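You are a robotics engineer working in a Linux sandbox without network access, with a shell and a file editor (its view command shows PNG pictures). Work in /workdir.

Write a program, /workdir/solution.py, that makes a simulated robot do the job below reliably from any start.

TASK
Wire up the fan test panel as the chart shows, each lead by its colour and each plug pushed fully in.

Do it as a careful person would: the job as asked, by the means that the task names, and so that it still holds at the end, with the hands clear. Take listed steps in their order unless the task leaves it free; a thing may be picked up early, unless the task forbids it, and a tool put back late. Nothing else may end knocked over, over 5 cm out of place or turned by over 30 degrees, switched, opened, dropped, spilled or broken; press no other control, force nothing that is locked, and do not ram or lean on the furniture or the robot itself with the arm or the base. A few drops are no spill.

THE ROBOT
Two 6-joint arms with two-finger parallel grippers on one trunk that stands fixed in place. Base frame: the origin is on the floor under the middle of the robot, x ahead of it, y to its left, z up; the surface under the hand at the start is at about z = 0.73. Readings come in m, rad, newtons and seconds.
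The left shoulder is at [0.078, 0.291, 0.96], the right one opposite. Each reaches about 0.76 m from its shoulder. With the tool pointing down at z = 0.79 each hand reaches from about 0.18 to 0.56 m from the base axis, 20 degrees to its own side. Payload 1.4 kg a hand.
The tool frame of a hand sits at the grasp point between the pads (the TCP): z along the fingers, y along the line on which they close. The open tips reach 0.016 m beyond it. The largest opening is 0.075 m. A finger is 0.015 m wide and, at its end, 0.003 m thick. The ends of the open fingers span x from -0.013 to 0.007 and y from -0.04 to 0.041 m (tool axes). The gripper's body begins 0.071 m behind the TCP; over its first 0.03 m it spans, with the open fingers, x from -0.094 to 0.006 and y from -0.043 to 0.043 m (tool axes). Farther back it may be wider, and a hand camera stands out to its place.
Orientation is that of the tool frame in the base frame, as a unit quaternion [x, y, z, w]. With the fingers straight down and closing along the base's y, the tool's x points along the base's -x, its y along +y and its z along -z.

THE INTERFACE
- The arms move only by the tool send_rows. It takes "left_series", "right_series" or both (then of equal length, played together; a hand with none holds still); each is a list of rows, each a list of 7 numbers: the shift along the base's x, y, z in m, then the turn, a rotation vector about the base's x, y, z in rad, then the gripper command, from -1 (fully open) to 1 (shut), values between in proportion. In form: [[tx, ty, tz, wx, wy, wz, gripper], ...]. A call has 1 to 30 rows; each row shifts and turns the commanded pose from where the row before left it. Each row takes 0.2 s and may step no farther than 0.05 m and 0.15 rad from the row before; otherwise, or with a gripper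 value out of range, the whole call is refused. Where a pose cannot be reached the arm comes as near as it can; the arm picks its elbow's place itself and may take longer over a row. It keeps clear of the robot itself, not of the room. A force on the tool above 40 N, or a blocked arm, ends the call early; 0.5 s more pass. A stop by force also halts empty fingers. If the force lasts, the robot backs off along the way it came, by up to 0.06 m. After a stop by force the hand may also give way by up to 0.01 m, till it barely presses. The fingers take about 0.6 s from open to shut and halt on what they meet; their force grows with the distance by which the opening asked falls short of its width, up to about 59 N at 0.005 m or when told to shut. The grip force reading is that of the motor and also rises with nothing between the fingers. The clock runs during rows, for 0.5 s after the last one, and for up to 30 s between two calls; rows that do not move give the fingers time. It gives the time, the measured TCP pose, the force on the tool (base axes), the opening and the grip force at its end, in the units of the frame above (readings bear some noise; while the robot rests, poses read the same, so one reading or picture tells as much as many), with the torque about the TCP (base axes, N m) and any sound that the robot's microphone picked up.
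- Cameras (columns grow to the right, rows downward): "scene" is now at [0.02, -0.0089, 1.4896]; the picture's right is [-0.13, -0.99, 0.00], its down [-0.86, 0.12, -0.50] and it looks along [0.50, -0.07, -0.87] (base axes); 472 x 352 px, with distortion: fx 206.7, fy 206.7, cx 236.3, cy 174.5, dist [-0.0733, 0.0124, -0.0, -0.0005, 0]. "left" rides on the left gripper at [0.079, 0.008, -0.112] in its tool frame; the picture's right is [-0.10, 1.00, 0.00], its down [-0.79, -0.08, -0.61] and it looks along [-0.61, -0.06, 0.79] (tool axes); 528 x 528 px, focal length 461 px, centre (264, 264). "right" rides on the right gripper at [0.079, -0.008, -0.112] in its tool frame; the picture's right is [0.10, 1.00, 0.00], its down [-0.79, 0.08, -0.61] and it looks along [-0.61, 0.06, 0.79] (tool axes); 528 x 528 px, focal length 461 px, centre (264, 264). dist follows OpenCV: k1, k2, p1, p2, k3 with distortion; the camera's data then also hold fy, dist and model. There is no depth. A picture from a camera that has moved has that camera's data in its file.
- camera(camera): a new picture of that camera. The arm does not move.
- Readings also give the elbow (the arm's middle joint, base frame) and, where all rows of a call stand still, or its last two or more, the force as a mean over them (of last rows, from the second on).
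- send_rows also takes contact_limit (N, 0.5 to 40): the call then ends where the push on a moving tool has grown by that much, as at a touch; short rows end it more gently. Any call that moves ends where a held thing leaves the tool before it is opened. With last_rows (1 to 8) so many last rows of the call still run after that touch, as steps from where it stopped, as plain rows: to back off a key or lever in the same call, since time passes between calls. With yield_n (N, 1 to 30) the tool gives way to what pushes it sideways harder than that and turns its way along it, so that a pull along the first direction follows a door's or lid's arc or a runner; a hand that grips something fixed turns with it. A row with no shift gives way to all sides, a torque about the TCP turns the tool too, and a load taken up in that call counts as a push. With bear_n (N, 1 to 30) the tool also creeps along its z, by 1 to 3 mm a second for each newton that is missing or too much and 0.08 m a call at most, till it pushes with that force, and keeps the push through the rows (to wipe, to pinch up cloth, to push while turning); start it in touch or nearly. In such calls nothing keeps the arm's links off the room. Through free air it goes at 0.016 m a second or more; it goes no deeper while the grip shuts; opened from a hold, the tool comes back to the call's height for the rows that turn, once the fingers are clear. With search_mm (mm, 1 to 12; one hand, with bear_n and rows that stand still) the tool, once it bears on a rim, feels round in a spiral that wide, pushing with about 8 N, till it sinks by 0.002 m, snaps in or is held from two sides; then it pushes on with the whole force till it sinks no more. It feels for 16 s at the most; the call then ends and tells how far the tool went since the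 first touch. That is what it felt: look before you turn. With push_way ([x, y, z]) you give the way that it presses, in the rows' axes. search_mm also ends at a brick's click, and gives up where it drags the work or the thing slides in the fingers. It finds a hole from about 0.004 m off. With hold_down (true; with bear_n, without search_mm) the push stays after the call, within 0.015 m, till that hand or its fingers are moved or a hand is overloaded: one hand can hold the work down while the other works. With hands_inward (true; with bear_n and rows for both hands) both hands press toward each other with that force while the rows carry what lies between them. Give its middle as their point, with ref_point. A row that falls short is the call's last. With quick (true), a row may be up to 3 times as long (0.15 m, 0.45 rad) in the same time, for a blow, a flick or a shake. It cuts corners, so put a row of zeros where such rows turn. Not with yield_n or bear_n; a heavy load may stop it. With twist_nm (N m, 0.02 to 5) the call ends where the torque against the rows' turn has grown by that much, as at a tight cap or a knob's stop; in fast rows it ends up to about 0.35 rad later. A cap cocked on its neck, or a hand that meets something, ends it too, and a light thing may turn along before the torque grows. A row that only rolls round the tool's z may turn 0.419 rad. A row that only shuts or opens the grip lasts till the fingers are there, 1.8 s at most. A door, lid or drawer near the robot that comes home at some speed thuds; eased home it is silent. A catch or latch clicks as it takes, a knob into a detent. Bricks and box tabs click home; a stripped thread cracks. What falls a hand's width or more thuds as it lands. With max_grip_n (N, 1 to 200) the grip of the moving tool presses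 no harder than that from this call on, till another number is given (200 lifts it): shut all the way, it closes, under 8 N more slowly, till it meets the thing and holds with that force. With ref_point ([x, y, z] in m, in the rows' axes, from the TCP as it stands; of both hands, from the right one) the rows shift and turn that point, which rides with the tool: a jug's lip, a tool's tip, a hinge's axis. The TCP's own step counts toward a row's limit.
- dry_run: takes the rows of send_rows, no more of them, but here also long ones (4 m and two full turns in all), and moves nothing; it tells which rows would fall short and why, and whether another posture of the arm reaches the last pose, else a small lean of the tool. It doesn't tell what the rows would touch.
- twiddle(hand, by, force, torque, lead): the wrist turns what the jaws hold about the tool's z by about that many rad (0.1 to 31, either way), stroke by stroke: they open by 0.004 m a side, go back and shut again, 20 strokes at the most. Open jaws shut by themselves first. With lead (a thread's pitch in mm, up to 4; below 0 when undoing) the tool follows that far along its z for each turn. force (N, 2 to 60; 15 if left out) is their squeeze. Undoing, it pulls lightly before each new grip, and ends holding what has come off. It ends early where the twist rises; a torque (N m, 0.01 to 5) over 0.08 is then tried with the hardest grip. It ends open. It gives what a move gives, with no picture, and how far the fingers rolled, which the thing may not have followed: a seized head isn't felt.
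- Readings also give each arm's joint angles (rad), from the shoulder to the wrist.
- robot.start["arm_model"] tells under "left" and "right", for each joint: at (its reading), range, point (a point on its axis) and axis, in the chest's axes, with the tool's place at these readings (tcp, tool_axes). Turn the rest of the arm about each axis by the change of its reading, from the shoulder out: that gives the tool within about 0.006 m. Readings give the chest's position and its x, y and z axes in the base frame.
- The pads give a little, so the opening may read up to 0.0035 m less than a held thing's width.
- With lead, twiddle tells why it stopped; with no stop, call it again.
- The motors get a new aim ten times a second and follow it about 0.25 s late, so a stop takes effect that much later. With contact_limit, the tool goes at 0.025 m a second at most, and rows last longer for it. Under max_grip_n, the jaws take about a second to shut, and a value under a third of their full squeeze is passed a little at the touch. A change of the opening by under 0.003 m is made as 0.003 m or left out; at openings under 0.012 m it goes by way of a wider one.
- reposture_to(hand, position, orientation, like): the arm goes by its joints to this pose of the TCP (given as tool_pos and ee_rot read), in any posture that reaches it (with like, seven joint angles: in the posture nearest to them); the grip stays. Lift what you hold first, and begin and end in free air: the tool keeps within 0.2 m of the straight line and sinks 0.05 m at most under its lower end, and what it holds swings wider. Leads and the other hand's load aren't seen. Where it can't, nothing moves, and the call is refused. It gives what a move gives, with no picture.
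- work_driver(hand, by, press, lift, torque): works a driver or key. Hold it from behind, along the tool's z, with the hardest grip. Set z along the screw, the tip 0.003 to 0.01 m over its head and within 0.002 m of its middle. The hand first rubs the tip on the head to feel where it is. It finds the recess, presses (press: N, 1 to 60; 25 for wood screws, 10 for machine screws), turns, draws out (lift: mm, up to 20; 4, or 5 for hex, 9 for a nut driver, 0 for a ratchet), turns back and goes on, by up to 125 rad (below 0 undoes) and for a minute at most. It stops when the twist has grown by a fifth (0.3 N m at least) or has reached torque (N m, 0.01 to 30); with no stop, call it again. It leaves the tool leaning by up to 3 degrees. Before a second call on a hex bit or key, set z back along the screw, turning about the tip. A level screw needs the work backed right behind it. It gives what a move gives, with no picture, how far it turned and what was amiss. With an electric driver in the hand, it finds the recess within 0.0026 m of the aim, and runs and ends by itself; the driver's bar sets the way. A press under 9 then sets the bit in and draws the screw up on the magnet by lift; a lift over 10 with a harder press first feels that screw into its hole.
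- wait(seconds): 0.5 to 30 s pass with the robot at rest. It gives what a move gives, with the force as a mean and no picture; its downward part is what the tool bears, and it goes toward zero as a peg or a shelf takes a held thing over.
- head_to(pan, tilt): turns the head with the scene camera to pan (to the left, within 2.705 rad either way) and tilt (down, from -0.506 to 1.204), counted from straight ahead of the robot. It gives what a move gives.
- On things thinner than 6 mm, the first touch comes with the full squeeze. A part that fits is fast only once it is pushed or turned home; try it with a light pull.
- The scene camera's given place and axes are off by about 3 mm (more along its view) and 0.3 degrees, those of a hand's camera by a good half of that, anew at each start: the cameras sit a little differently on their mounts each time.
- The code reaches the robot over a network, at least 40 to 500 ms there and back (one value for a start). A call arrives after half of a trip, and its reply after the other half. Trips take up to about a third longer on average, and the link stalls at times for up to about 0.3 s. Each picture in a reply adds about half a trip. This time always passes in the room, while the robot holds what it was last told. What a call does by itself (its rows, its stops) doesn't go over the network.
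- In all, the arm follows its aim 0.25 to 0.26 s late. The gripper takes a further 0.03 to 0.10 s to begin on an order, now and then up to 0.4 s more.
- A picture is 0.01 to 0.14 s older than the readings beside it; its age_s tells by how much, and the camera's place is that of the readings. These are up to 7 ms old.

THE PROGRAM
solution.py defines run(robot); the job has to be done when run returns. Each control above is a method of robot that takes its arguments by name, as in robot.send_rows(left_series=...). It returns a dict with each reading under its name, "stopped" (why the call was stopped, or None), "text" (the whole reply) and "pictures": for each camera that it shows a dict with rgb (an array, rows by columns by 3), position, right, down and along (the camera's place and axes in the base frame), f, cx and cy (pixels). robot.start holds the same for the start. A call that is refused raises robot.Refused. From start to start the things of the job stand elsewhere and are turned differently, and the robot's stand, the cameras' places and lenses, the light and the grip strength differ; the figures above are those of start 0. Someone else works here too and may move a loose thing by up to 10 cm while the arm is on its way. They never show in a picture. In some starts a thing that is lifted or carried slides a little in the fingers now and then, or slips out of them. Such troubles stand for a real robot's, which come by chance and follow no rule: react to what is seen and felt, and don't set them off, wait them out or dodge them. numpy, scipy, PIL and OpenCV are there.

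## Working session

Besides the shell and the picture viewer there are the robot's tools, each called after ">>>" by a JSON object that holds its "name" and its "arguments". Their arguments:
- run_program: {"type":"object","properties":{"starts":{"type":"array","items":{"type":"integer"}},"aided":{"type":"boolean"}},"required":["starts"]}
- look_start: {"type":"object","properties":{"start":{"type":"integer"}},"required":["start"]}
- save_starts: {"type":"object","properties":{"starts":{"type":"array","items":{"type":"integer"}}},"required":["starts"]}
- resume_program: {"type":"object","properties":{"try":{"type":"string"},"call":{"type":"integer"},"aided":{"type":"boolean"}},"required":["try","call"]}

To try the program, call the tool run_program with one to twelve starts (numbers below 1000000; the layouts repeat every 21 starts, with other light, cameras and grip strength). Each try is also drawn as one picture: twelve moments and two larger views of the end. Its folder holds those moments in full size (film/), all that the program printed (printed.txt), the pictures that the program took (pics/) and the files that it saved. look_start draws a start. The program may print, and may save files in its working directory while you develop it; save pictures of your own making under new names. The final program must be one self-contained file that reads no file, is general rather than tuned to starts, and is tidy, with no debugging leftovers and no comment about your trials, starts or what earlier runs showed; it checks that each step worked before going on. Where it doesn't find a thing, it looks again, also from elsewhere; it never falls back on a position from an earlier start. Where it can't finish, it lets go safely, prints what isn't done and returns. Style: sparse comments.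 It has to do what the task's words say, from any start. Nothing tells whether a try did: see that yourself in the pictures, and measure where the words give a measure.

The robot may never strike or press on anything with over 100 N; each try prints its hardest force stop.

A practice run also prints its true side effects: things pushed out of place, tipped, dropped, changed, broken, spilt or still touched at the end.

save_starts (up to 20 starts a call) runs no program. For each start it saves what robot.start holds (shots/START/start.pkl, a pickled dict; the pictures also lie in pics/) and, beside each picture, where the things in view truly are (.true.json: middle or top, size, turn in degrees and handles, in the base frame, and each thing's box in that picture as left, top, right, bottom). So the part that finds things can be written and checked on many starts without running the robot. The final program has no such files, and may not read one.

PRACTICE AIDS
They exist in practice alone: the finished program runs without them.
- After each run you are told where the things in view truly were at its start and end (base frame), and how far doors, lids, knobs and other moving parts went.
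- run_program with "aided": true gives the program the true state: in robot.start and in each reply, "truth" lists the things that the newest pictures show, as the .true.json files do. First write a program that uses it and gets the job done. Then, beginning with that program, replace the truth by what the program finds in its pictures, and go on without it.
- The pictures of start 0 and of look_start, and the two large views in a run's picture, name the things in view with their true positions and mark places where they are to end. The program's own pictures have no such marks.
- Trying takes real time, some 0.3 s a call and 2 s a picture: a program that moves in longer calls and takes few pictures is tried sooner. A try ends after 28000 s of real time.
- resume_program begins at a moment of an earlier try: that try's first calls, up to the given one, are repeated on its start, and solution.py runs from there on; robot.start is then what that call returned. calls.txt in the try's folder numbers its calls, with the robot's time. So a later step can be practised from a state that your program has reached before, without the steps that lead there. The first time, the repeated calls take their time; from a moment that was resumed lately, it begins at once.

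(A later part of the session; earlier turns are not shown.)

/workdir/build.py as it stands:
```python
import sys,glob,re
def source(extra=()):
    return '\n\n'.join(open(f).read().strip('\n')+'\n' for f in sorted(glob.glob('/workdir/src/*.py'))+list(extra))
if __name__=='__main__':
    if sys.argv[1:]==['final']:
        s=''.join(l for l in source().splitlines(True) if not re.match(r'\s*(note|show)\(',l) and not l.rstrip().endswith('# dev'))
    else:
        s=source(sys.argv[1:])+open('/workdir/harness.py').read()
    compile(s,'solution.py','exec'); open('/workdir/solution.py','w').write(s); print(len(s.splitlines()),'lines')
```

```bash
cd /workdir && rm -rf src_v10 && cp -r src src_v10 && python3 build.py final && python3 undefined.py; grep -nE 'note\(|show\(|# dev|_tb|open\(|pickle|truth|print\(|imwrite|save\(' solution.py; awk 'length>120' solution.py | wc -l; sed -n 1,320p solution.py
```

```text
1984 lines
undefined set()
unknown attrs set()
unused {'__init__', 'run'}
1982:        print('Stopped:', setback)
1984:    print('Not done: ' + ', '.join(missing) if missing else 'All leads are wired.')
0
"""Wires up the fan test panel.

Work is done in the panel's frame: the origin lies on the table under the middle of the
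socket face, x points into the panel, y to the left, z up. A plug is given by the middle
of its shoulder (where the pin leaves the barrel) and the direction of its pin.
"""
import itertools
from contextlib import suppress

import cv2
import numpy as np
from scipy.ndimage import gaussian_filter, gaussian_filter1d, map_coordinates, maximum_filter
from scipy.optimize import linear_sum_assignment
from scipy.spatial.transform import Rotation

TABLE_Z = 0.73
X, Y, Z = np.eye(3)

NAMES = 'L N IN 1 2 3 COM LOW MID HIGH AUX RUN A B'.split()
SOCKET_Y = np.array([305, 265, 195, 155, 115, 75, 5, -35, -75, -115, -155, -195, -265, -305]) / 1000
SOCKET_Z, SOCKET_R = 0.042, 0.0075
GROUPS = [(0, 1), (2, 5), (6, 11), (12, 13)]
FRAME_SIDE, FRAME_TOP, FRAME_BOTTOM = 0.0266, 0.0851, 0.0182
# The panel's case, the parts on top of it and its feet.
PANEL = [np.array([[0, -0.34, 0], [0.11, 0.34, 0.092]]), np.array([[0.017, -0.33, 0], [0.11, 0.33, 0.155]]),
         np.array([[0.008, -0.36, 0], [0.11, 0.36, 0.008]])]
TABLE = np.array([[-0.34, -0.53, -0.01], [0.2, 0.66, 0.02]])
WALL = np.array([[-1, 0.66, 0], [1, 1, 1]])

PIN, BARREL, RELIEF, RADIUS, AXIS_Z, CORD_R = 0.014, 0.030, 0.0115, 0.0069, 0.0065, 0.0022
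HUES = {'red': 28, 'orange': 57, 'yellow': 81, 'green': 170, 'blue': 245}
COLOURS = list(HUES) + ['black', 'white']

JOINTS = [0, 1, 3, 4, 5, 6]
STICTION = np.array([5, 12, 9, 8, 5, 6]) / 1000
STIFFNESS = np.array([75, 75, 75, 10, 10, 10])
PLAY = 0.0028
MOUNT = {'left': ([0.079, 0.0078, -0.1119], [-0.49642, -0.54776, 1.60167]),
         'right': ([0.079, -0.0078, -0.1119], [-0.53348, -0.48403, 1.41548])}
# One shut finger as the hand camera sees it, in tool axes.
FINGER = np.array([[8, 23, -68], [7, 23, -54], [6, 7, -10], [6, 2.1, 16], [5.5, 0.1, 16.5],
                   [-7.5, 1, 19.5], [-46, 1.8, -26], [-60, 2, -62]]) / 1000
FINGER_PAD = np.array([[7, 23, -54], [5.5, 0.1, 16.5], [5, 4, -52], [6, 4, -70]]) / 1000
GAP = 0.075
# The back of a hand camera, in tool axes, has to stay ahead of the robot's stand or above it.
CAMERA_BACK, STAND_X = np.array([0.1, 0, -0.12]), 0.178


def turn(w):
    return Rotation.from_rotvec(w).as_matrix()


def rotvec(R):
    return Rotation.from_matrix(R).as_rotvec()


def unit(v):
    return v / np.linalg.norm(v, axis=-1, keepdims=True)


def norm(v):
    return float(np.linalg.norm(v))


def wrap(a):
    return (a + np.pi) % (2 * np.pi) - np.pi


def heading(yaw):
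    return np.array([np.cos(yaw), np.sin(yaw), 0.0])


def attitude(yaw, pitch):
    """Tool axes with the fingers leaning forward from straight down by pitch."""
    return turn(Z * yaw) @ turn(-Y * pitch) @ np.diag([-1.0, 1.0, -1.0])


def on_face(y, z):
    y, z = np.broadcast_arrays(y, z)
    return np.stack([np.zeros(y.shape), y, z], -1)


def socket(k):
    return np.array([0.0, SOCKET_Y[k], SOCKET_Z])


def inside(points, box):
    return ((points >= box[0]) & (points <= box[1])).all(-1)


def robust_fit(residuals, noise, prior, steps=4, start=0.0):
    """Gauss-Newton with Cauchy weights about a zero-mean prior. Gives mean, covariance, weights."""
    x, info = start + np.zeros(len(prior)), np.linalg.inv(prior)
    r = residuals(x)
    jac = np.stack([(residuals(x + e * 1e-5) - r) / 1e-5 for e in np.eye(len(x))], 1)
    for step in range(steps):
        scale = 2 * noise * max(1.0, 2.0 ** (steps - 3 - step))
        w = 1 / (1 + (r / scale) ** 2)
        hess = info + jac.T @ (jac * (w / noise ** 2)[:, None])
        x = x - np.linalg.solve(hess, info @ x + jac.T @ (w * r / noise ** 2))
        r = residuals(x)
    return x, np.linalg.inv(hess), w


class Chain:
    """Kinematics of one arm in the base frame."""

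    def __init__(self, model, chest):
        self.at = np.array(model['at'])[JOINTS]
        self.range = np.array(model['range'])[JOINTS]
        self.points = np.array(model['point'])[JOINTS] + chest
        self.axes = unit(np.array(model['axis'])[JOINTS])
        self.skews = [np.cross(np.eye(3), a) for a in self.axes]
        self.tcp = np.array(model['tcp']) + chest
        self.tool = Rotation.from_matrix(np.array(model['tool_axes']).T).as_matrix()

    def forward(self, q):
        """Tool position, axes, Jacobian and the joints' places."""
        R, t, axes, points = np.eye(3), np.zeros(3), [], []
        for a, p, k, angle in zip(self.axes, self.points, self.skews, q - self.at):
            axes.append(R @ a)
            points.append(R @ p + t)
            R = R @ (np.eye(3) + np.sin(angle) * k + (1 - np.cos(angle)) * k @ k)
            t = points[-1] - R @ p
        tcp, axes, points = R @ self.tcp + t, np.array(axes), np.array(points)
        return tcp, R @ self.tool, np.r_[np.cross(axes, tcp - points).T, axes.T], points

    def inverse(self, p, R, q):
        """Joint angles near q that give the pose, or None."""
        for _ in range(30):
            tcp, tool, jac, _ = self.forward(q)
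            error = np.r_[p - tcp, rotvec(R @ tool.T)]
            if np.abs(error).max() < 1e-5:
                return q
            step = np.linalg.solve(jac.T @ jac + 1e-4 * np.eye(6), jac.T @ error)
            q = q + step * min(1.0, 0.5 / np.abs(step).max())
        return None

    def load(self, q):
        """Rough torque of the arm's own weight on each joint."""
        tcp, tool, jac, at = self.forward(q)
        parts = [((at[1] + at[2]) / 2, 1.2, 2), ((at[2] + at[3]) / 2, 1.0, 3), (at[4], 0.6, 4),
                 (tcp - tool @ [0.044, 0, 0.11], 0.8, 6)]
        torque = np.zeros(6)
        for centre, mass, n in parts:
            torque[:n] += (jac[3:, :n].T * np.cross(centre - at[:n], -9.8 * mass * Z)).sum(1)
        return torque


class Calibration:
    """Kalman filter for where the hands truly are, fed by what they see of the panel.

    State: the panel's place and yaw, then for each arm its joint offsets, its sag, its
    backlash and a short-lived rest of the pose error.
    """
    SIZE = 17
    REST = np.array([0.0008] * 3 + [0.0025] * 3)

    def __init__(self, chains):
        self.first = {side: 4 + self.SIZE * k for k, side in enumerate(chains)}
        self.chains = chains
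        self.x = np.zeros(4 + 2 * self.SIZE)
        self.cov = np.zeros((len(self.x),) * 2)
        self.cov[:4, :4] = np.diag([0.006, 0.004, 0.002, 0.01]) ** 2
        self.seen_at = {side: chain.at for side, chain in chains.items()}
        for side, k in self.first.items():
            jac = chains[side].forward(chains[side].at)[2][:3]
            info = np.diag(np.radians([1.5, 1.5, 2, 3, 3, 3]) ** -2) + jac.T @ jac / 0.01 ** 2
            self.cov[k:k + 6, k:k + 6] = np.linalg.inv(info)
            rest = np.r_[0.001, 0.003, 0.003, 0.0004, 0.0005, self.REST]
            self.cov[k + 6:k + self.SIZE, k + 6:k + self.SIZE] = np.diag(rest ** 2)
            self.x[k + 9:k + 11] = PLAY, -0.0008

    def to_panel(self, p, R):
        W = turn(-Z * self.x[3])
        return W @ (p - self.x[:3]), W @ R

    def to_base(self, p, R):
        W = turn(Z * self.x[3])
        return W @ p + self.x[:3], W @ R

    def _terms(self, side, q, slack):
        terms = np.c_[np.eye(6), np.zeros((6, 5))]
        terms[[1, 2, 3], [6, 7, 8]] = (self.chains[side].load(q) - [0, 6, 4, 0, 0, 0])[1:4]
        terms[[0, 1], [9, 10]] = slack
        return terms

    def _memory(self, side, q):
        return np.exp(-norm(q - self.seen_at[side]) / 0.5)

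    def pose(self, side, q, slack):
        k = self.first[side]
        own = self.x[k:k + self.SIZE]
        p, R = self.to_panel(*self.chains[side].forward(q + self._terms(side, q, slack) @ own[:11])[:2])
        rest = own[11:] * self._memory(side, q)
        return p + rest[:3], turn(rest[3:]) @ R

    def joints(self, side, p, R, seed, slack):
        """The readings at which the tool is truly at this pose, or None."""
        k = self.first[side]
        own, q = self.x[k:k + self.SIZE], seed
        for _ in range(2):
            rest = own[11:] * self._memory(side, q)
            true = self.chains[side].inverse(*self.to_base(p - rest[:3], turn(-rest[3:]) @ R), q)
            if true is None:
                return None
            q = true - self._terms(side, true, slack) @ own[:11]
        return q

    def expect(self, side, q, slack):
        """Moves the filter on to these readings and gives the covariance of the tool's pose."""
        k = self.first[side]
        rest = slice(k + 11, k + self.SIZE)
        keep = min(self._memory(side, q), 0.95)
        self.x[rest] *= keep
        self.cov[rest] *= keep
        self.cov[:, rest] *= keep
        self.cov[rest, rest] += np.diag(self.REST ** 2) * (1 - keep ** 2)
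        self.seen_at[side] = q
        terms, W = self._terms(side, q, slack), turn(-Z * self.x[3])
        jac = self.chains[side].forward(q + terms @ self.x[k:k + 11])[2]
        self.jac = np.zeros((6, len(self.x)))
        self.jac[:3, :3] = -W
        self.jac[:, 3] = -np.r_[np.cross(Z, self.pose(side, q, slack)[0]), Z]
        self.jac[:, k:k + 11] = np.r_[W @ jac[:3], W @ jac[3:]] @ terms
        self.jac[:, rest] = np.eye(6)
        return self.jac @ self.cov @ self.jac.T

    def update(self, shift, cov):
        """Takes in the corrected pose (as a shift from the expected one) and its covariance."""
        prior = self.jac @ self.cov @ self.jac.T
        gain = self.cov @ self.jac.T @ np.linalg.inv(prior)
        self.x = self.x + gain @ shift
        self.cov = self.cov - gain @ (prior - cov) @ gain.T
        self.cov = (self.cov + self.cov.T) / 2


class View:
    """A picture with its camera's pose."""

    def __init__(self, picture, p=None, R=None):
        self.rgb = picture['rgb'].astype(np.float32)
        self.grey = self.rgb.mean(2)
        self.f = np.array([picture['f'], picture.get('fy', picture['f'])])
        self.centre = np.array([picture['cx'], picture['cy']]) - 0.5
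        self.dist = picture.get('dist')
        self.p = np.array(picture['position']) if p is None else p
        self.R = np.c_[picture['right'], picture['down'], picture['along']] if R is None else R
        self.free = np.ones(self.grey.shape, np.float32)
        self.tool = None
        self.registered = False
        self.colours = self.edges = None

    def project(self, points):
        local = (points - self.p) @ self.R
        uv = local[..., :2] / np.maximum(local[..., 2:], 1e-3)
        if self.dist is not None:
            r2 = np.minimum((uv ** 2).sum(-1, keepdims=True), 9.0)
            uv = uv * (1 + self.dist[0] * r2 + self.dist[1] * r2 ** 2)
        return uv * self.f + self.centre

    def at(self, uv, image, outside=0.0):
        if image.ndim == 3:
            return np.stack([self.at(uv, image[..., c], outside) for c in range(image.shape[2])], -1)
        return map_coordinates(image, [uv[..., 1], uv[..., 0]], order=1, cval=outside)

    def sample(self, points):
        """Grey values at these points; NaN where they are hidden or out of the picture."""
        uv = self.project(points)
        return np.where(self.at(uv, self.free) > 0.99, self.at(uv, self.grey), np.nan)

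    def warp(self, points, image):
        uv = np.clip(self.project(points), -9, 9999).astype(np.float32)
        return cv2.remap(image, uv[..., 0], uv[..., 1], cv2.INTER_LINEAR)

    def on_table(self, uv):
        """Where the rays through these pixels meet the table."""
        flat = (uv - self.centre) / self.f
        if self.dist is not None:
            flat = cv2.undistortPoints(flat.reshape(-1, 1, 2), np.eye(3), np.array(self.dist)).reshape(uv.shape)
        rays = np.concatenate([flat, np.ones(uv.shape[:-1] + (1,))], -1) @ self.R.T
        return self.p + rays * (-self.p[2] / np.minimum(rays[..., 2:], -0.01))

    def blocked(self, points, low, high):
        """Whether a box lies between the camera and each point."""
        rays = points - self.p + 1e-9
        a, b = (low - self.p) / rays, (high - self.p) / rays
        return np.maximum(np.minimum(a, b).max(-1), 0) < np.minimum(np.maximum(a, b).min(-1), 1)

    def moved(self, shift):
        """Camera pose after a shift and turn about the tool's point."""
        R = turn(shift[3:])
        return self.tool[0] + shift[:3] + R @ (self.p - self.tool[0]), R @ self.R

    def move(self, shift):
        self.p, self.R = self.moved(shift)
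        self.tool = self.tool[0] + shift[:3], turn(shift[3:]) @ self.tool[1]

    def mask_fingers(self, width):
        hidden = np.zeros(self.grey.shape, np.uint8)
        for sign, outline in itertools.product((-1, 1), (FINGER, FINGER_PAD)):
            points = (outline + Y * width / 2) * [1, sign, 1]
            uv = self.project(self.tool[0] + points @ self.tool[1].T)
            cv2.fillPoly(hidden, [np.round(uv * 8).astype(np.int32)], 1, shift=3)
        self.fingers = hidden.copy()
        hidden[int(0.745 * len(hidden)):] = 1
        self.free = 1 - cv2.dilate(hidden, np.ones((7, 7), np.uint8)).astype(np.float32)


def locate_panel(view):
    """Place and yaw of the panel in the base frame from a head picture, and how well they fit."""
    step = 0.002
    xs, ys = np.arange(0.3, 0.85, step), np.arange(-0.8, 0.8, step)
    grid = np.stack(np.broadcast_arrays(xs[:, None], ys[None], TABLE_Z + SOCKET_Z), -1)
    light = np.log(view.warp(grid, view.grey) + 5)
    spots = np.clip(gaussian_filter(light, (1.5, 6)) - gaussian_filter(light, 1.5), -0.12, 0.12)
    smooth = gaussian_filter(light, (2, 4))

    def shifted(image, dx, dy):
        return np.roll(image, (-round(dx / step), -round(dy / step)), (0, 1))
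```

```bash
cd /workdir && sed -n 320,930p solution.py | cut -c1-121 | head -c 29000
```

```text
        return np.roll(image, (-round(dx / step), -round(dy / step)), (0, 1))

    dots = spots - (shifted(spots, 0, 0.02) + shifted(spots, 0, -0.02)) / 2
    rims = sum(np.clip(shifted(smooth, a, 0) - shifted(smooth, b, 0), -0.3, 0.3)
               for a, b in ((0.05, 0.028), (-0.014, -0.032)))
    cue, best = dots + 0.1 * rims, (-1,)
    for yaw in np.radians(np.arange(-12, 12.1)):
        score = sum(shifted(cue, -y * np.sin(yaw), y * np.cos(yaw)) for y in SOCKET_Y) / len(SOCKET_Y)
        i, j = np.unravel_index(score.argmax(), score.shape)
        if score[i, j] > best[0]:
            best = score[i, j], np.array([xs[i], ys[j], TABLE_Z]), yaw
    return best


def log_colour(ratio):
    """Two chroma axes and the lightness of colours given as log ratios to their ground."""
    r, g, b = np.moveaxis(ratio, -1, 0)
    return np.stack([r - g, (r + g) / 2 - b, (r + g + b) / 3], -1)


def read_chart(view):
    """The lead colour for each socket, from the row of dots on the chart behind the panel, or None."""
    step = 0.002
    ys, zs = np.arange(-0.65, 0.65, step), np.arange(0.1, 0.55, step)
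    flat = cv2.GaussianBlur(view.warp(on_face(ys[None], zs[:, None]) + 0.25 * X, view.rgb), (0, 0), 1)
    paper = cv2.morphologyEx(flat, cv2.MORPH_CLOSE, np.ones((5, 17)))
    colour = log_colour(np.log((flat + 8) / (paper + 8)))
    ink = np.minimum(np.linalg.norm(colour[..., :2], axis=-1), 1.0).astype(np.float32)
    spots = np.pad(ink - np.maximum(np.roll(ink, 8, 1), np.roll(ink, -8, 1)), 200)
    best = (-1,)
    for scale, slope in itertools.product(np.arange(0.7, 1.0, 0.01), np.arange(-0.2, 0.201, 0.02)):
        offsets = np.round(np.outer(SOCKET_Y * scale / step, [slope, 1])).astype(int)
        score = sum(spots[200 + i:200 + i + len(zs), 200 + j:200 + j + len(ys)] for i, j in offsets)
        if score.max() > best[0]:
            best = score.max(), offsets + np.unravel_index(score.argmax(), score.shape)
    rows, columns = np.clip(best[1], 2, np.array(ink.shape) - 3).T
    around = np.array([colour[rows + i, columns + j] for i in (-1, 0, 1) for j in (-1, 0, 1)])
    a, b, light = np.median(around, 0).T
    chroma, hue = np.hypot(a, b), np.arctan2(b, a)
    costs = [abs(wrap(hue - np.radians(own))) + 3 * np.maximum(0.4 - chroma, 0) for own in HUES.values()]
    costs += [2 * np.maximum(chroma - 0.15, 0) + np.maximum(sign * (light + middle), 0) * 2
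              for sign, middle in ((1, 0.7), (-1, 0.35))]
    costs = np.repeat(costs, 2, 0).T
    sockets, slots = linear_sum_assignment(costs ** 2)
    return [COLOURS[k // 2] for k in slots] if costs[sockets, slots].max() < 0.6 else None


def match_sockets(view):
    """Pairs dark discs with sockets when the camera's pose is still far off."""
    ys, zs = np.arange(-0.42, 0.42, 0.001), np.arange(-0.04, 0.12, 0.001)
    flat = view.sample(on_face(ys[None], zs[:, None]))
    seen = cv2.erode(np.isfinite(flat).astype(np.uint8), np.ones((19, 19)))[11:-11, 11:-11] > 0
    flat = np.log(np.nan_to_num(flat, nan=1) + 5).astype(np.float32)
    r = np.hypot(*np.mgrid[-11:12, -11:12])
    ring, area = np.clip(r - 7, 0, 1).astype(np.float32), (r < 11.5).astype(np.float32)
    fit = np.nan_to_num(cv2.matchTemplate(flat, ring, cv2.TM_CCOEFF_NORMED, mask=area), posinf=0, neginf=0)
    kernel = ring * area / (ring * area).sum() - (1 - ring) / (1 - ring).sum()
    fit[~seen | (cv2.filter2D(flat, -1, kernel)[11:-11, 11:-11] < 0.25)] = 0
    rows, columns = np.nonzero((fit == maximum_filter(fit, 15)) & (fit > 0.72))
    discs = ys[columns + 11] + 1j * (zs[rows + 11] - SOCKET_Z)
    blank = (cv2.erode(seen.astype(np.uint8), np.ones((7, 7))) > 0) & (maximum_filter(fit, 15) < 0.5)
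    ridge = maximum_filter(np.minimum(np.roll(flat, 3, 1), np.roll(flat, -3, 1)) - flat, (1, 7))[11:-11, 11:-11]
    uprights = seen * np.where(ridge > 0.06, 1.0, -1.0)
    sides = np.array([[SOCKET_Y[a] + FRAME_SIDE, SOCKET_Y[b] - FRAME_SIDE] for a, b in GROUPS]).reshape(-1, 1)
    sides = sides + 1j * np.linspace(-0.018, 0.018, 7)
    options = {}
    for (i, j), (a, b) in itertools.product(itertools.combinations(range(len(discs)), 2),
                                            itertools.permutations(range(len(NAMES)), 2)):
        scale, offset = (SOCKET_Y[a] - SOCKET_Y[b]) / (discs[i] - discs[j]), abs(SOCKET_Y[a] - discs[i])
        if abs(abs(scale) - 1) > 0.18 or abs(np.angle(scale)) > 0.22 or offset > 0.08:
            continue
        mapped = (discs - discs[i]) * scale + SOCKET_Y[a]
        apart = abs(mapped[:, None] - SOCKET_Y)
        near = apart.min(1) < 0.004
        due = [((own - SOCKET_Y[a]) / scale + discs[i] - ys[11] + 1j * (SOCKET_Z - zs[11])) * 1000
               for own in (SOCKET_Y, sides)]
        missing, lines = (map_coordinates(image, [at.imag, at.real], order=0)
                          for image, at in zip((blank, uprights), due))
        stray = ~near & (abs(mapped.imag) < 0.004)
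        score = near.sum() - stray.sum() - missing.sum() + lines.mean(1).sum() - offset / 0.08
        key = tuple(np.nonzero(near)[0]), tuple(apart.argmin(1)[near])
        options[key] = max(score, options.get(key, -9))
    if not options:
        return None
    found, sockets = max(options, key=options.get)
    pairs = dict(zip(found, sockets))
    rivals = [s for key, s in options.items() if any(pairs.get(i, k) != k for i, k in zip(*key))]
    if len(found) < 3 or options[found, sockets] - max(rivals, default=-9) < (1.0 if len(found) > 3 else 2.5):
        return None
    discs = discs[list(found)]
    return on_face(SOCKET_Y[list(sockets)], SOCKET_Z), view.project(on_face(discs.real, discs.imag + SOCKET_Z))


def peak(profiles, k):
    """Sub-sample place of the extreme at index k of each row."""
    i = np.arange(len(k))
    a, b, c = profiles[i, k - 1], profiles[i, k], profiles[i, k + 1]
    bend = a - 2 * b + c
    return k + np.clip((a - c) / np.where(abs(bend) > 1e-9, 2 * bend, np.inf), -1, 1)


def empty_sockets(view, span):
    """The sockets that show as a full dark disc, with the pixel of its middle."""
    angles = np.linspace(0, 2 * np.pi, 32, endpoint=False)
    radii = np.arange(SOCKET_R - 0.0025, SOCKET_R + span + 0.002, 0.0002)
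    basis, found = np.c_[np.cos(angles), np.sin(angles), np.ones(32)], {}
    for k, y in enumerate(SOCKET_Y):
        rays = view.sample(on_face(y + np.outer(basis[:, 0], radii), SOCKET_Z + np.outer(basis[:, 1], radii)))
        good = np.isfinite(rays).all(1) & (rays[:, -1] > 1.3 * rays[:, 0])
        if good.sum() < 25:
            continue
        slope = gaussian_filter1d(np.nan_to_num(rays), 2, axis=1, order=1, mode='nearest')
        rim = radii[0] + 0.0002 * peak(slope, slope[:, 1:-1].argmax(1) + 1)
        for limit in (0.0012, 0.0006, 0.0004):
            circle = np.linalg.lstsq(basis[good], rim[good], rcond=None)[0]
            good &= abs(basis @ circle - rim) < limit
        if good.sum() >= 25 and abs(circle[2] - SOCKET_R) < 0.0006:
            found[k] = view.project(on_face(y + circle[0], SOCKET_Z + circle[1]))
    return found


def frame_lines(view, span):
    """Points of the printed frames, the pixels where they show and the normals there."""
    marks = []
    for a, b in GROUPS:
        left, right = SOCKET_Y[a] + FRAME_SIDE, SOCKET_Y[b] - FRAME_SIDE
        marks += [(0, y, z, 0, 0, 1) for y in np.arange(right + 0.006, left - 0.004, 0.008)
                  for z in (FRAME_TOP, FRAME_BOTTOM)]
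        marks += [(0, y, z, 0, 1, 0) for z in np.arange(FRAME_BOTTOM + 0.006, FRAME_TOP - 0.004, 0.008)
                  for y in (left, right)]
    marks = np.array(marks)
    marks = marks[np.isfinite(view.sample(marks[:, :3]))]
    points, normals = marks[:, :3], marks[:, 3:]
    along, offsets = np.cross(normals, X), np.arange(-span - 0.0018, span + 0.0019, 0.0002)
    profiles = view.sample(points[:, None, None] + normals[:, None, None] * offsets[:, None, None]
                           + along[:, None, None] * np.linspace(-0.003, 0.003, 7)[:, None]).mean(2)
    light = np.log(gaussian_filter1d(np.nan_to_num(profiles), 1.5, axis=1) + 5)
    depth = np.minimum(light[:, :-16], light[:, 16:]) - light[:, 8:-8]
    k, i = depth[:, 1:-1].argmax(1) + 9, np.arange(len(points))
    good = np.isfinite(profiles).all(1) & (depth[i, k - 8] > 0.08)
    for _ in range(2):
        k = k + np.argmin([light[i, k - 1], light[i, k], light[i, k + 1]], 0) - 1
    shown = points + normals * (offsets[0] + 0.0002 * peak(light, k))[:, None]
    uv = view.project(shown)
    tangent = unit(view.project(shown + along * 0.001) - uv)
    return points[good], uv[good], (tangent[:, ::-1] * [-1, 1])[good]


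class Lettering:
    """The panel's print, learnt from early pictures; it still shows when the sockets are taken."""
    STEP = 0.0005

    def __init__(self):
        self.ys = np.arange(-0.35, 0.35, self.STEP)
        self.zs = np.arange(-0.01, 0.11, self.STEP)
        self.ink = np.zeros((len(self.zs), len(self.ys)), np.float32)
        self.quality = np.zeros_like(self.ink)

    def flatten(self, view):
        grid = on_face(self.ys[None], self.zs[:, None])
        seen = view.warp(grid, view.free) > 0.99
        light = np.log(view.warp(grid, view.grey) + 5)
        light[~seen] = np.median(light[seen]) if seen.any() else 0
        paper = cv2.morphologyEx(cv2.GaussianBlur(light, (0, 0), 1), cv2.MORPH_CLOSE, np.ones((15, 15)))
        return np.clip(paper - light, -0.1, 0.8), seen

    def learn(self, view):
        ink, seen = self.flatten(view)
        distance = np.linalg.norm(on_face(self.ys, 0.065) - view.p, axis=1)
        quality = (cv2.erode(seen.astype(np.uint8), np.ones((9, 9))) * (-view.p[0] / distance ** 2)).astype(np.float32)
        better = quality > self.quality
        self.ink[better], self.quality[better] = ink[better], quality[better]

    def match(self, view, span):
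        """Points of the print and the pixels where they show."""
        ink, seen = self.flatten(view)
        reach, half, points, shown = round(span / self.STEP) + 1, 13, [], []
        for z, y in itertools.product((0.0585, 0.076), np.arange(-0.325, 0.326, 0.01)):
            i, j = round((z - self.zs[0]) / self.STEP), round((y - self.ys[0]) / self.STEP)
            patch = np.s_[i - half:i + half + 1, j - half:j + half + 1]
            if not seen[patch].all() or not self.quality[patch].all():
                continue
            if (self.ink[patch] > 0.3).mean() < 0.15 or j < half + reach or j + half + reach >= len(self.ys):
                continue
            window = ink[i - half - reach:i + half + reach + 1, j - half - reach:j + half + reach + 1]
            fit = cv2.matchTemplate(window, self.ink[patch], cv2.TM_CCOEFF_NORMED)
            a, b = np.unravel_index(fit.argmax(), fit.shape)
            if fit[a, b] > 0.8 and 0 < a < 2 * reach and 0 < b < 2 * reach:
                dz, dy = peak(np.array([fit[:, b], fit[a]]), np.array([a, b])) - reach
                points.append([0, self.ys[j], self.zs[i]])
                shown.append([0, self.ys[j] + dy * self.STEP, self.zs[i] + dz * self.STEP])
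        return np.reshape(points, (-1, 3)), view.project(np.reshape(shown, (-1, 3)))


def register(view, prior, lettering):
    """Corrects a hand view's pose by the panel's face. Gives the shift and its covariance, or None."""
    start = view.p, view.R, view.tool

    def solve(points, pixels, noise, lines):
        view.p, view.R, view.tool = start
        allowed = np.r_[points, lines[0]]

        def residuals(shift):
            p, R = view.moved(shift)
            local = (allowed - p) @ R
            uv = local[:, :2] / local[:, 2:] * view.f + view.centre
            return np.r_[(uv[:len(points)] - pixels).ravel(), ((uv[len(points):] - lines[1]) * lines[2]).sum(1)]

        noise = np.r_[np.repeat(noise, 2), np.full(len(lines[0]), 0.35)]
        shift, cov, weights = robust_fit(residuals, noise, prior, steps=10)
        view.move(shift)
        return shift, cov, weights

    def give_up():
        view.p, view.R, view.tool = start

    if np.sqrt(np.trace(prior[3:, 3:])) > 0.03:
        pairs = match_sockets(view)
        if pairs is None:
            return None
        solve(*pairs, np.full(len(pairs[0]), 1.5), (np.zeros((0, 3)), np.zeros((0, 2)), np.zeros((0, 2))))
    for span in (0.006, 0.002, 0.001):
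        discs, (letters, shown) = empty_sockets(view, min(span, 0.003)), lettering.match(view, span)
        lines = frame_lines(view, min(span, 0.004))
        if len(lines[0]) + 4 * len(discs) + 2 * len(letters) < 16:
            return give_up()
        points = np.r_[on_face(SOCKET_Y[list(discs)], SOCKET_Z), letters]
        pixels = np.r_[np.reshape(list(discs.values()), (-1, 2)), shown]
        shift, cov, weights = solve(points, pixels, np.r_[[0.15] * len(discs), [0.4] * len(letters)], lines)
    if (weights > 0.5).mean() < 0.7 or shift @ np.linalg.solve(prior, shift) > 250:
        return give_up()
    view.registered, view.empty = True, set(discs)
    return shift, cov


def locate_fingers(shots, mount):
    """Where a hand camera truly sits on its gripper, from the fingers' outlines."""
    position, R = mount
    stations = np.concatenate([np.linspace(FINGER[2], FINGER[3], 14)[1:-1], np.linspace(FINGER[4], FINGER[5], 6)[1:-1],
                               [(FINGER[3] + FINGER[4]) / 2] * 5])
    ahead = np.repeat([FINGER[3] - FINGER[2], FINGER[5] - FINGER[4], FINGER[4] - FINGER[3]], [12, 4, 5], 0)
    shifts = np.stack(np.meshgrid(*[np.arange(-0.005, 0.0051, 0.00025)] * 3), -1).reshape(-1, 3)
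    local = shifts @ R
    shifts = shifts[abs(local[:, 2]) < 0.004]
    score = -(shifts ** 2).sum(1) / 0.0015 ** 2 * 0.02
    for picture, width in shots:
        view = View(picture, position, R)
        light = gaussian_filter(np.log(view.grey + 10), 1.0)
        slope = np.stack(np.gradient(light)[::-1], -1)
        for sign in (-1, 1):
            use = np.r_[np.ones(12), np.full(4, width > 0.03), np.ones(5)] > 0
            points = ((stations + Y * width / 2) * [1, sign, 1])[use]
            tangent = unit(view.project(points + (ahead * [1, sign, 1])[use] * 0.01) - view.project(points))
            outward = tangent[:, ::-1] * [1, -1] * -sign
            uv = np.round(view.project(points - shifts[:, None])).astype(int)
            score += np.clip((slope[uv[..., 1], uv[..., 0]] * outward).sum(-1), -0.05, 0.2).sum(1)
    weight = np.exp((score - score.max()) / 0.2)
    return position + weight @ shifts / weight.sum(), R


def ramp(value, low, high):
    return np.clip((value - low) / (high - low), 0, 1)


class Colours:
    """How much each pixel of a view looks like each lead colour (0 to 1), judged against the table."""

    def __init__(self, view):
        def shrink(image):
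            return cv2.resize(image, (image.shape[1] // 4, image.shape[0] // 4), interpolation=cv2.INTER_AREA)

        table = shrink(view.free) > 0.99
        spots = view.on_table(np.stack(np.indices(table.shape)[::-1], -1) * 4 + 1.5)
        table &= ~view.blocked(spots, *PANEL[0] + [[-0.002], [0.002]]) & inside(spots, TABLE)
        rgb = view.rgb if view.dist is not None else cv2.GaussianBlur(view.rgb, (0, 0), 0.7)
        usual = np.median(shrink(rgb)[table] if table.sum() > 100 else rgb[view.free > 0], 0)
        a, b, light = np.moveaxis(log_colour(np.log((rgb + 8) / (usual + 8)).astype(np.float32)), -1, 0)
        chroma, hue = np.hypot(a, b), np.degrees(np.arctan2(b, a))
        self.of = {}
        for colour, own in HUES.items():
            width, full = (35, 0.55) if colour in ('green', 'blue') else (16, 0.8)
            self.of[colour] = ramp(chroma, 0.12, full) * ramp(abs((hue - own + 180) % 360 - 180), width, width - 6)
        plain = ramp(chroma, 0.35, 0.2)
        self.bare = (chroma < 0.17) & (light < 0.3) & (light > -0.6)
        weight = (table & (shrink(self.bare.astype(np.float32)) > 0.9)).astype(np.float32)
        size = 2 if view.dist is not None else int(np.clip(3.0 / view.p[2], 8, 24))
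        filled = gaussian_filter(shrink(light) * weight, size / 2) / (gaussian_filter(weight, size / 2) + 1e-4)
        ground = np.clip(np.where(weight > 0, shrink(light), filled) * 100 + 128, 0, 255).astype(np.uint8)
        ground = (cv2.resize(cv2.medianBlur(ground, 2 * size + 1), light.shape[::-1]).astype(np.float32) - 128) / 100
        self.of['black'] = plain * ramp(ground - light, 0.3, 0.6)
        self.deep = ramp(ground - light, 0.5, 0.8)
        self.of['white'] = plain * ramp(light - ground, 0.1, 0.3)

    def foreign(self, colour, among=COLOURS):
        return np.max([self.of[other] for other in among if other != colour], 0)


def colours(view):
    view.colours = view.colours or Colours(view)
    return view.colours


def edge_strength(view):
    """How sharp an edge each pixel lies on (0 to 1), for eight directions of its normal."""
    if view.edges is None:
        gy, gx = np.gradient(cv2.GaussianBlur(np.log(view.rgb + 15), (0, 0), 1.3), axis=(0, 1))
        slopes = np.array([np.linalg.norm(gx * np.cos(a) + gy * np.sin(a), axis=2) for a in np.arange(8) * np.pi / 8])
        view.edges = np.tanh(np.maximum(slopes - np.roll(slopes, 4, 0), 0) / 0.08)
    return view.edges


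class Plug:
    def __init__(self, colour, shoulder, way, score=0.0):
        self.colour, self.shoulder, self.way, self.score = colour, shoulder, way, score

    @property
    def yaw(self):
        return float(np.arctan2(self.way[1], self.way[0]))

    @property
    def tilt(self):
        return float(-np.arcsin(self.way[2]))

    @property
    def middle(self):
        return self.shoulder - self.way * BARREL / 2

    @property
    def tip(self):
        return self.shoulder + self.way * PIN

    @property
    def axes(self):
        across = unit(np.cross(Z, self.way))
        return np.array([self.way, across, np.cross(self.way, across)])

    def points(self, local):
        return self.shoulder + local @ self.axes

    def out_of(self, p, R):
        return Plug(self.colour, p + R @ self.shoulder, R @ self.way, self.score)

    def into(self, p, R):
        return Plug(self.colour, (self.shoulder - p) @ R, self.way @ R, self.score)

    def overlaps(self, other):
        a, b = (plug.points(np.outer(np.linspace(-BARREL, 0, 7), X))[:, :2] for plug in (self, other))
        return np.linalg.norm(a[:, None] - b, axis=2).min() < 0.0085

    def reversed(self):
        return Plug(self.colour, self.shoulder - self.way * BARREL, -self.way, self.score)

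    def resting(self, tilt, height=0.0):
        """The plug with its tail raised by this angle, on the table or with its middle at that height."""
        way = heading(self.yaw) * np.cos(tilt) - Z * np.sin(tilt)
        middle = np.r_[self.middle[:2], max(height, AXIS_Z + abs(way[2]) * BARREL / 2)]
        return Plug(self.colour, middle + way * BARREL / 2, way, self.score)


def plug_templates(step):
    """Kernels for the barrel, its flanks, its tail and the room ahead of it, at every 10 degrees."""
    reach = int(0.046 / step)
    dx, dy = np.mgrid[-reach:reach + 1, -reach:reach + 1] * step
    for yaw in np.radians(np.arange(-180, 180, 10)):
        s, t = dx * np.cos(yaw) + dy * np.sin(yaw), abs(dy * np.cos(yaw) - dx * np.sin(yaw))
        parts = [(abs(s) < 0.013) & (t < 0.0055), (abs(s) < 0.02) & (t > 0.0115) & (t < 0.017),
                 (s < -0.02) & (s > -0.042) & (t < 0.003), (s > 0.026) & (s < 0.042) & (t < 0.004)]
        yield yaw, [(part / part.sum()).astype(np.float32) for part in parts]


def mesh(xs, ys, zs):
    return np.stack(np.meshgrid(xs, ys, zs, indexing='ij'), -1)


def find_plugs(view, colour, boxes, around, reach, least=0.3):
    """Rough poses of the plugs of that colour that lie on the table, best first. The boxes hide what is behind them."""
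    step = 0.002
    spans = (np.arange(middle - half, middle + half, step) for middle, half in zip(around, np.add(reach, [0.04, 0.04])))
    grid = mesh(*spans, AXIS_Z)[:, :, 0]
    seen = view.warp(grid, view.free) * inside(grid, TABLE)
    for low, high in boxes:
        seen[view.blocked(grid, low, high)] = 0
    flat = view.warp(grid, colours(view).of[colour].astype(np.float32)) * seen
    best, way = np.zeros_like(flat), np.zeros_like(flat)
    for yaw, (barrel, flanks, tail, ahead) in plug_templates(step):
        score = cv2.filter2D(flat, -1, 0.85 * barrel - 0.7 * flanks + 0.25 * tail - 0.3 * ahead)
        way[score > best] = yaw
        best = np.maximum(best, score)
    bare = view.warp(grid, colours(view).bare.astype(np.float32))
    best *= ramp(gaussian_filter(bare * seen, 12) / (gaussian_filter(seen, 12) + 0.01), 0.25, 0.5)
    rows, columns = np.nonzero((best == maximum_filter(best, 7)) & (best > least))
    plugs = []
    for i, j in sorted(zip(rows, columns), key=lambda ij: -best[ij]):
        plug = Plug(colour, grid[i, j] + heading(way[i, j]) * BARREL / 2, heading(way[i, j]), float(best[i, j]))
        if all(norm(plug.middle - other.middle) > 0.012 for other in plugs):
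            plugs.append(plug)
    return plugs


def plug_outline(view, plug):
    """Points (along the plug, across it, up) on its outline in this view, with their normals in the picture."""
    angles = np.linspace(0, 2 * np.pi, 40, endpoint=False)

    def hull(rings):
        points = np.concatenate([np.c_[np.full(40, s), r * np.cos(angles), r * np.sin(angles)] for s, r in rings])
        uv = view.project(plug.points(points)).astype(np.float32)
        order = cv2.convexHull(uv, returnPoints=False)[:, 0]
        return points[order], uv[order]

    barrel = hull([(0, RADIUS - 0.001), (-0.001, RADIUS), (0.001 - BARREL, RADIUS), (-BARREL, RADIUS - 0.001)])
    relief = hull([(-BARREL, 0.0043), (-BARREL - RELIEF, 0.0027)])
    cord = hull([(-BARREL - RELIEF, 0.0024), (-BARREL - RELIEF - 0.02, 0.0045)])
    pin = hull([(0, 0.0022), (PIN, 0.0022)])
    points, normals = [], []
    for (corners, uv), others in ((barrel, (relief, cord, pin)), (relief, (barrel, cord))):
        corners, uv = np.r_[corners, corners[:1]], np.r_[uv, uv[:1]]
        length = np.r_[0, np.cumsum(np.linalg.norm(np.diff(uv, axis=0), axis=1))]
        for s in np.arange(0, length[-1], max(2.0, length[-1] / 70)):
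            k = np.searchsorted(length, s, 'right') - 1
            t = (s - length[k]) / (length[k + 1] - length[k])
            pixel = (uv[k] + t * (uv[k + 1] - uv[k])).tolist()
            if all(cv2.pointPolygonTest(other[1], pixel, True) < -1 for other in others):
                points.append(corners[k] + t * (corners[k + 1] - corners[k]))
                normal = unit(uv[k + 1] - uv[k])[::-1] * [1, -1]
                normals.append(normal * np.sign(normal @ (pixel - uv.mean(0))))
    return np.reshape(points, (-1, 3)), np.reshape(normals, (-1, 2))


def fit_plug(view, plug, spread, on_table=True):
    """Fits a plug's outline. Spread: the guess's deviations along, across, up, in yaw and in pitch.

    The score is the share of the outline in sight that was found. Black and white tell only on the table.
    """
    edges, own = edge_strength(view), colours(view).of[plug.colour]
    covered = np.maximum(colours(view).foreign(plug.colour, HUES), 1 - view.free)
    trust = 0.7 if plug.colour in HUES else 0.5 if on_table else 0.0

    def pose(x):
        way = unit(plug.way + x[3:] @ plug.axes[1:])
        return Plug(plug.colour, plug.middle + x[:3] @ plug.axes + way * BARREL / 2, way)

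    def merit(uv, normals):
        def look_up(image, offset=0, layer=()):
            u, v = np.moveaxis(np.clip(np.round(uv + offset * normals), 0, len(own) - 1).astype(int), -1, 0)
            return image[layer + (v, u)]

        sharp = look_up(edges, 0, (np.round(np.arctan2(normals[..., 1], normals[..., 0]) * 8 / np.pi).astype(int) % 8,))
        hidden = (look_up(covered, -3) > 0.4) | (uv.min(-1) < 2) | (uv.max(-1) > len(own) - 3)
        coloured = ramp(look_up(own, -3) - look_up(own, 3), 0, 0.6)
        return np.where(hidden, 0.25, sharp * (1 - trust + trust * coloured)), hidden

    points, normals = plug_outline(view, plug)
    if len(points) < 20:
        return None
    random, best = np.random.default_rng(0), np.zeros((1, 5))
    for count, scale in ((2000, 1.2), (60, 0.3), (40, 0.1)):
        xs = np.concatenate([best, *(best + scale * random.normal(size=(count, len(best), 5)) * spread)])
        lever = points + X * BARREL / 2
        local = points + xs[:, None, :3] + np.cross(np.c_[0 * xs[:, 0], -xs[:, 4], xs[:, 3]][:, None], lever)
        scores = merit(view.project(plug.points(local)), normals)[0].mean(1) - 0.015 * ((xs / spread) ** 2).sum(1)
        best = xs[np.argsort(-scores)[:15]]
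    # Neighbouring edge points err alike, the more so where a shadow passes for the plug.
    image, weight = (view.rgb, 0.25) if plug.colour in HUES else (np.log(view.rgb + 15), 0.06)
    x = best[0]
    for span in (3, 2):
        points, normals = plug_outline(view, pose(x))
        uv, offsets = view.project(pose(x).points(points)), np.arange(-span - 3, span + 3.1, 0.5)
        line, i = uv[:, None] + normals[:, None] * offsets[:, None], np.arange(len(uv))
        value, hidden = merit(line, normals[:, None])
        slope = np.linalg.norm(gaussian_filter1d(view.at(line, image), 1.6, axis=1, order=1), axis=2)
        k = (value * np.sqrt(slope) * np.exp(-0.3 * (offsets / span) ** 2))[:, 6:-6].argmax(1) + 6
        in_sight = ~hidden[:, len(offsets) // 2]
        good = in_sight & (value[i, k] > 0.35)
        if good.sum() < 12:
            return None
        for _ in range(2):
            k = k + np.argmax([slope[i, k - 1], slope[i, k], slope[i, k + 1]], 0) - 1
        found, start = uv + normals * (offsets[0] + 0.5 * peak(slope, k))[:, None], x
        x, _, weights = robust_fit(lambda x: ((view.project(pose(x).points(points)) - found) * normals).sum(1)[good],
                                   np.full(good.sum(), 0.6), np.diag(np.square(spread)) * weight, start=start)
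    fitted = pose(x)
    good[good] = weights > 0.3
    fitted.score = good.sum() / max((0.7 if on_table else 0.4) * len(uv), in_sight.sum())
    front = (points[:, 0] > -0.0015) & (normals @ unit(view.project(fitted.tip) - view.project(fitted.middle)) > 0.5)
    if on_table and good[front].sum() < 2:
        fitted.score /= 2
    return fitted


def filled(view, plug):
    """Whether the barrel shows the plug's own colour wherever no cord lies over it."""
    sight = unit(plug.middle - view.p)
    across = unit(np.cross(sight, plug.way))
    body = mesh(np.linspace(-0.011, 0.011, 9), np.linspace(-0.0048, 0.0048, 5), 0)[..., :2]
    uv = view.project(plug.middle + body @ [plug.way, across])
    own = (view.at(uv, colours(view).of[plug.colour] * view.free) > 0.4).mean()
    other = (view.at(uv, np.maximum(colours(view).foreign(plug.colour), 1 - view.free), 1) > 0.3).mean()
    return own > 0.4 and (plug.score > 0.85 or own + other > (0.7 if plug.colour == 'white' else 0.85))


def has_tail(view, plug):
    """How clearly a cord leaves the plug's rear."""
    own = np.maximum(colours(view).of[plug.colour], 0.4 * colours(view).foreign(plug.colour))
    rays = mesh(np.linspace(-0.3, 0.3, 9), np.linspace(0.004, 0.032, 8), 0)[:, :, 0]
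    local = np.stack([-BARREL - rays[..., 1], rays[..., 0] * rays[..., 1], -0.1 * rays[..., 1]], -1)
    uv = view.project(plug.points(local))
    return np.where(view.at(uv, view.free) > 0.99, view.at(uv, own), 0.4).mean(1).max()


def lying_plugs(view, colour, boxes, around, reach):
    """The plugs of that colour on the table near a place, surest first."""
    fits = [fit_plug(view, guess, [0.005, 0.002, 0.001, 0.15, 0.03])
            for rough in find_plugs(view, colour, boxes, around, reach)[:6] for guess in (rough, rough.reversed())]
    fits = [plug for plug in fits if plug and plug.score > 0.4 and filled(view, plug) and has_tail(view, plug) > 0.3]
    plugs = []
    for plug in sorted(fits, key=lambda plug: -plug.score - 0.6 * has_tail(view, plug)):
        if not any(plug.overlaps(other) for other in plugs):
            plugs.append(plug)
    return plugs


def refit(view, plug):
    """The lying plug as a close view from behind shows it, or None. Cords may hold up its tail or all of it."""
    fits = {}
    for tilt, height in ((0, 0), (0.15, 0), (0.3, 0), (0.42, 0), (0, 0.0105), (0, 0.0155)):
        spread = [0.003 if view.registered else 0.005, 0.004, 0.0015 if height else 0.0007,
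                  0.1, 0.04 if tilt or height else 0.02]
        fit = fit_plug(view, plug.resting(tilt, height), spread, False)
        if fit and (fit.score > 0.7 or fit.score > 0.45 and filled(view, fit)):
            fit = fit.resting(fit.tilt * (fit.tilt > 0.06 or height and fit.tilt < -0.06), height and fit.middle[2])
            fits[fit] = fit.score - 0.3 * max(fit.tilt, 0) - 0.08 * bool(height)
            if fit.score > 0.93:
                break
    return max(fits, key=fits.get, default=None)


def clutter(view, among=COLOURS):
    """How surely each pixel shows one of these leads; a mere shadow counts for little."""
    return
```

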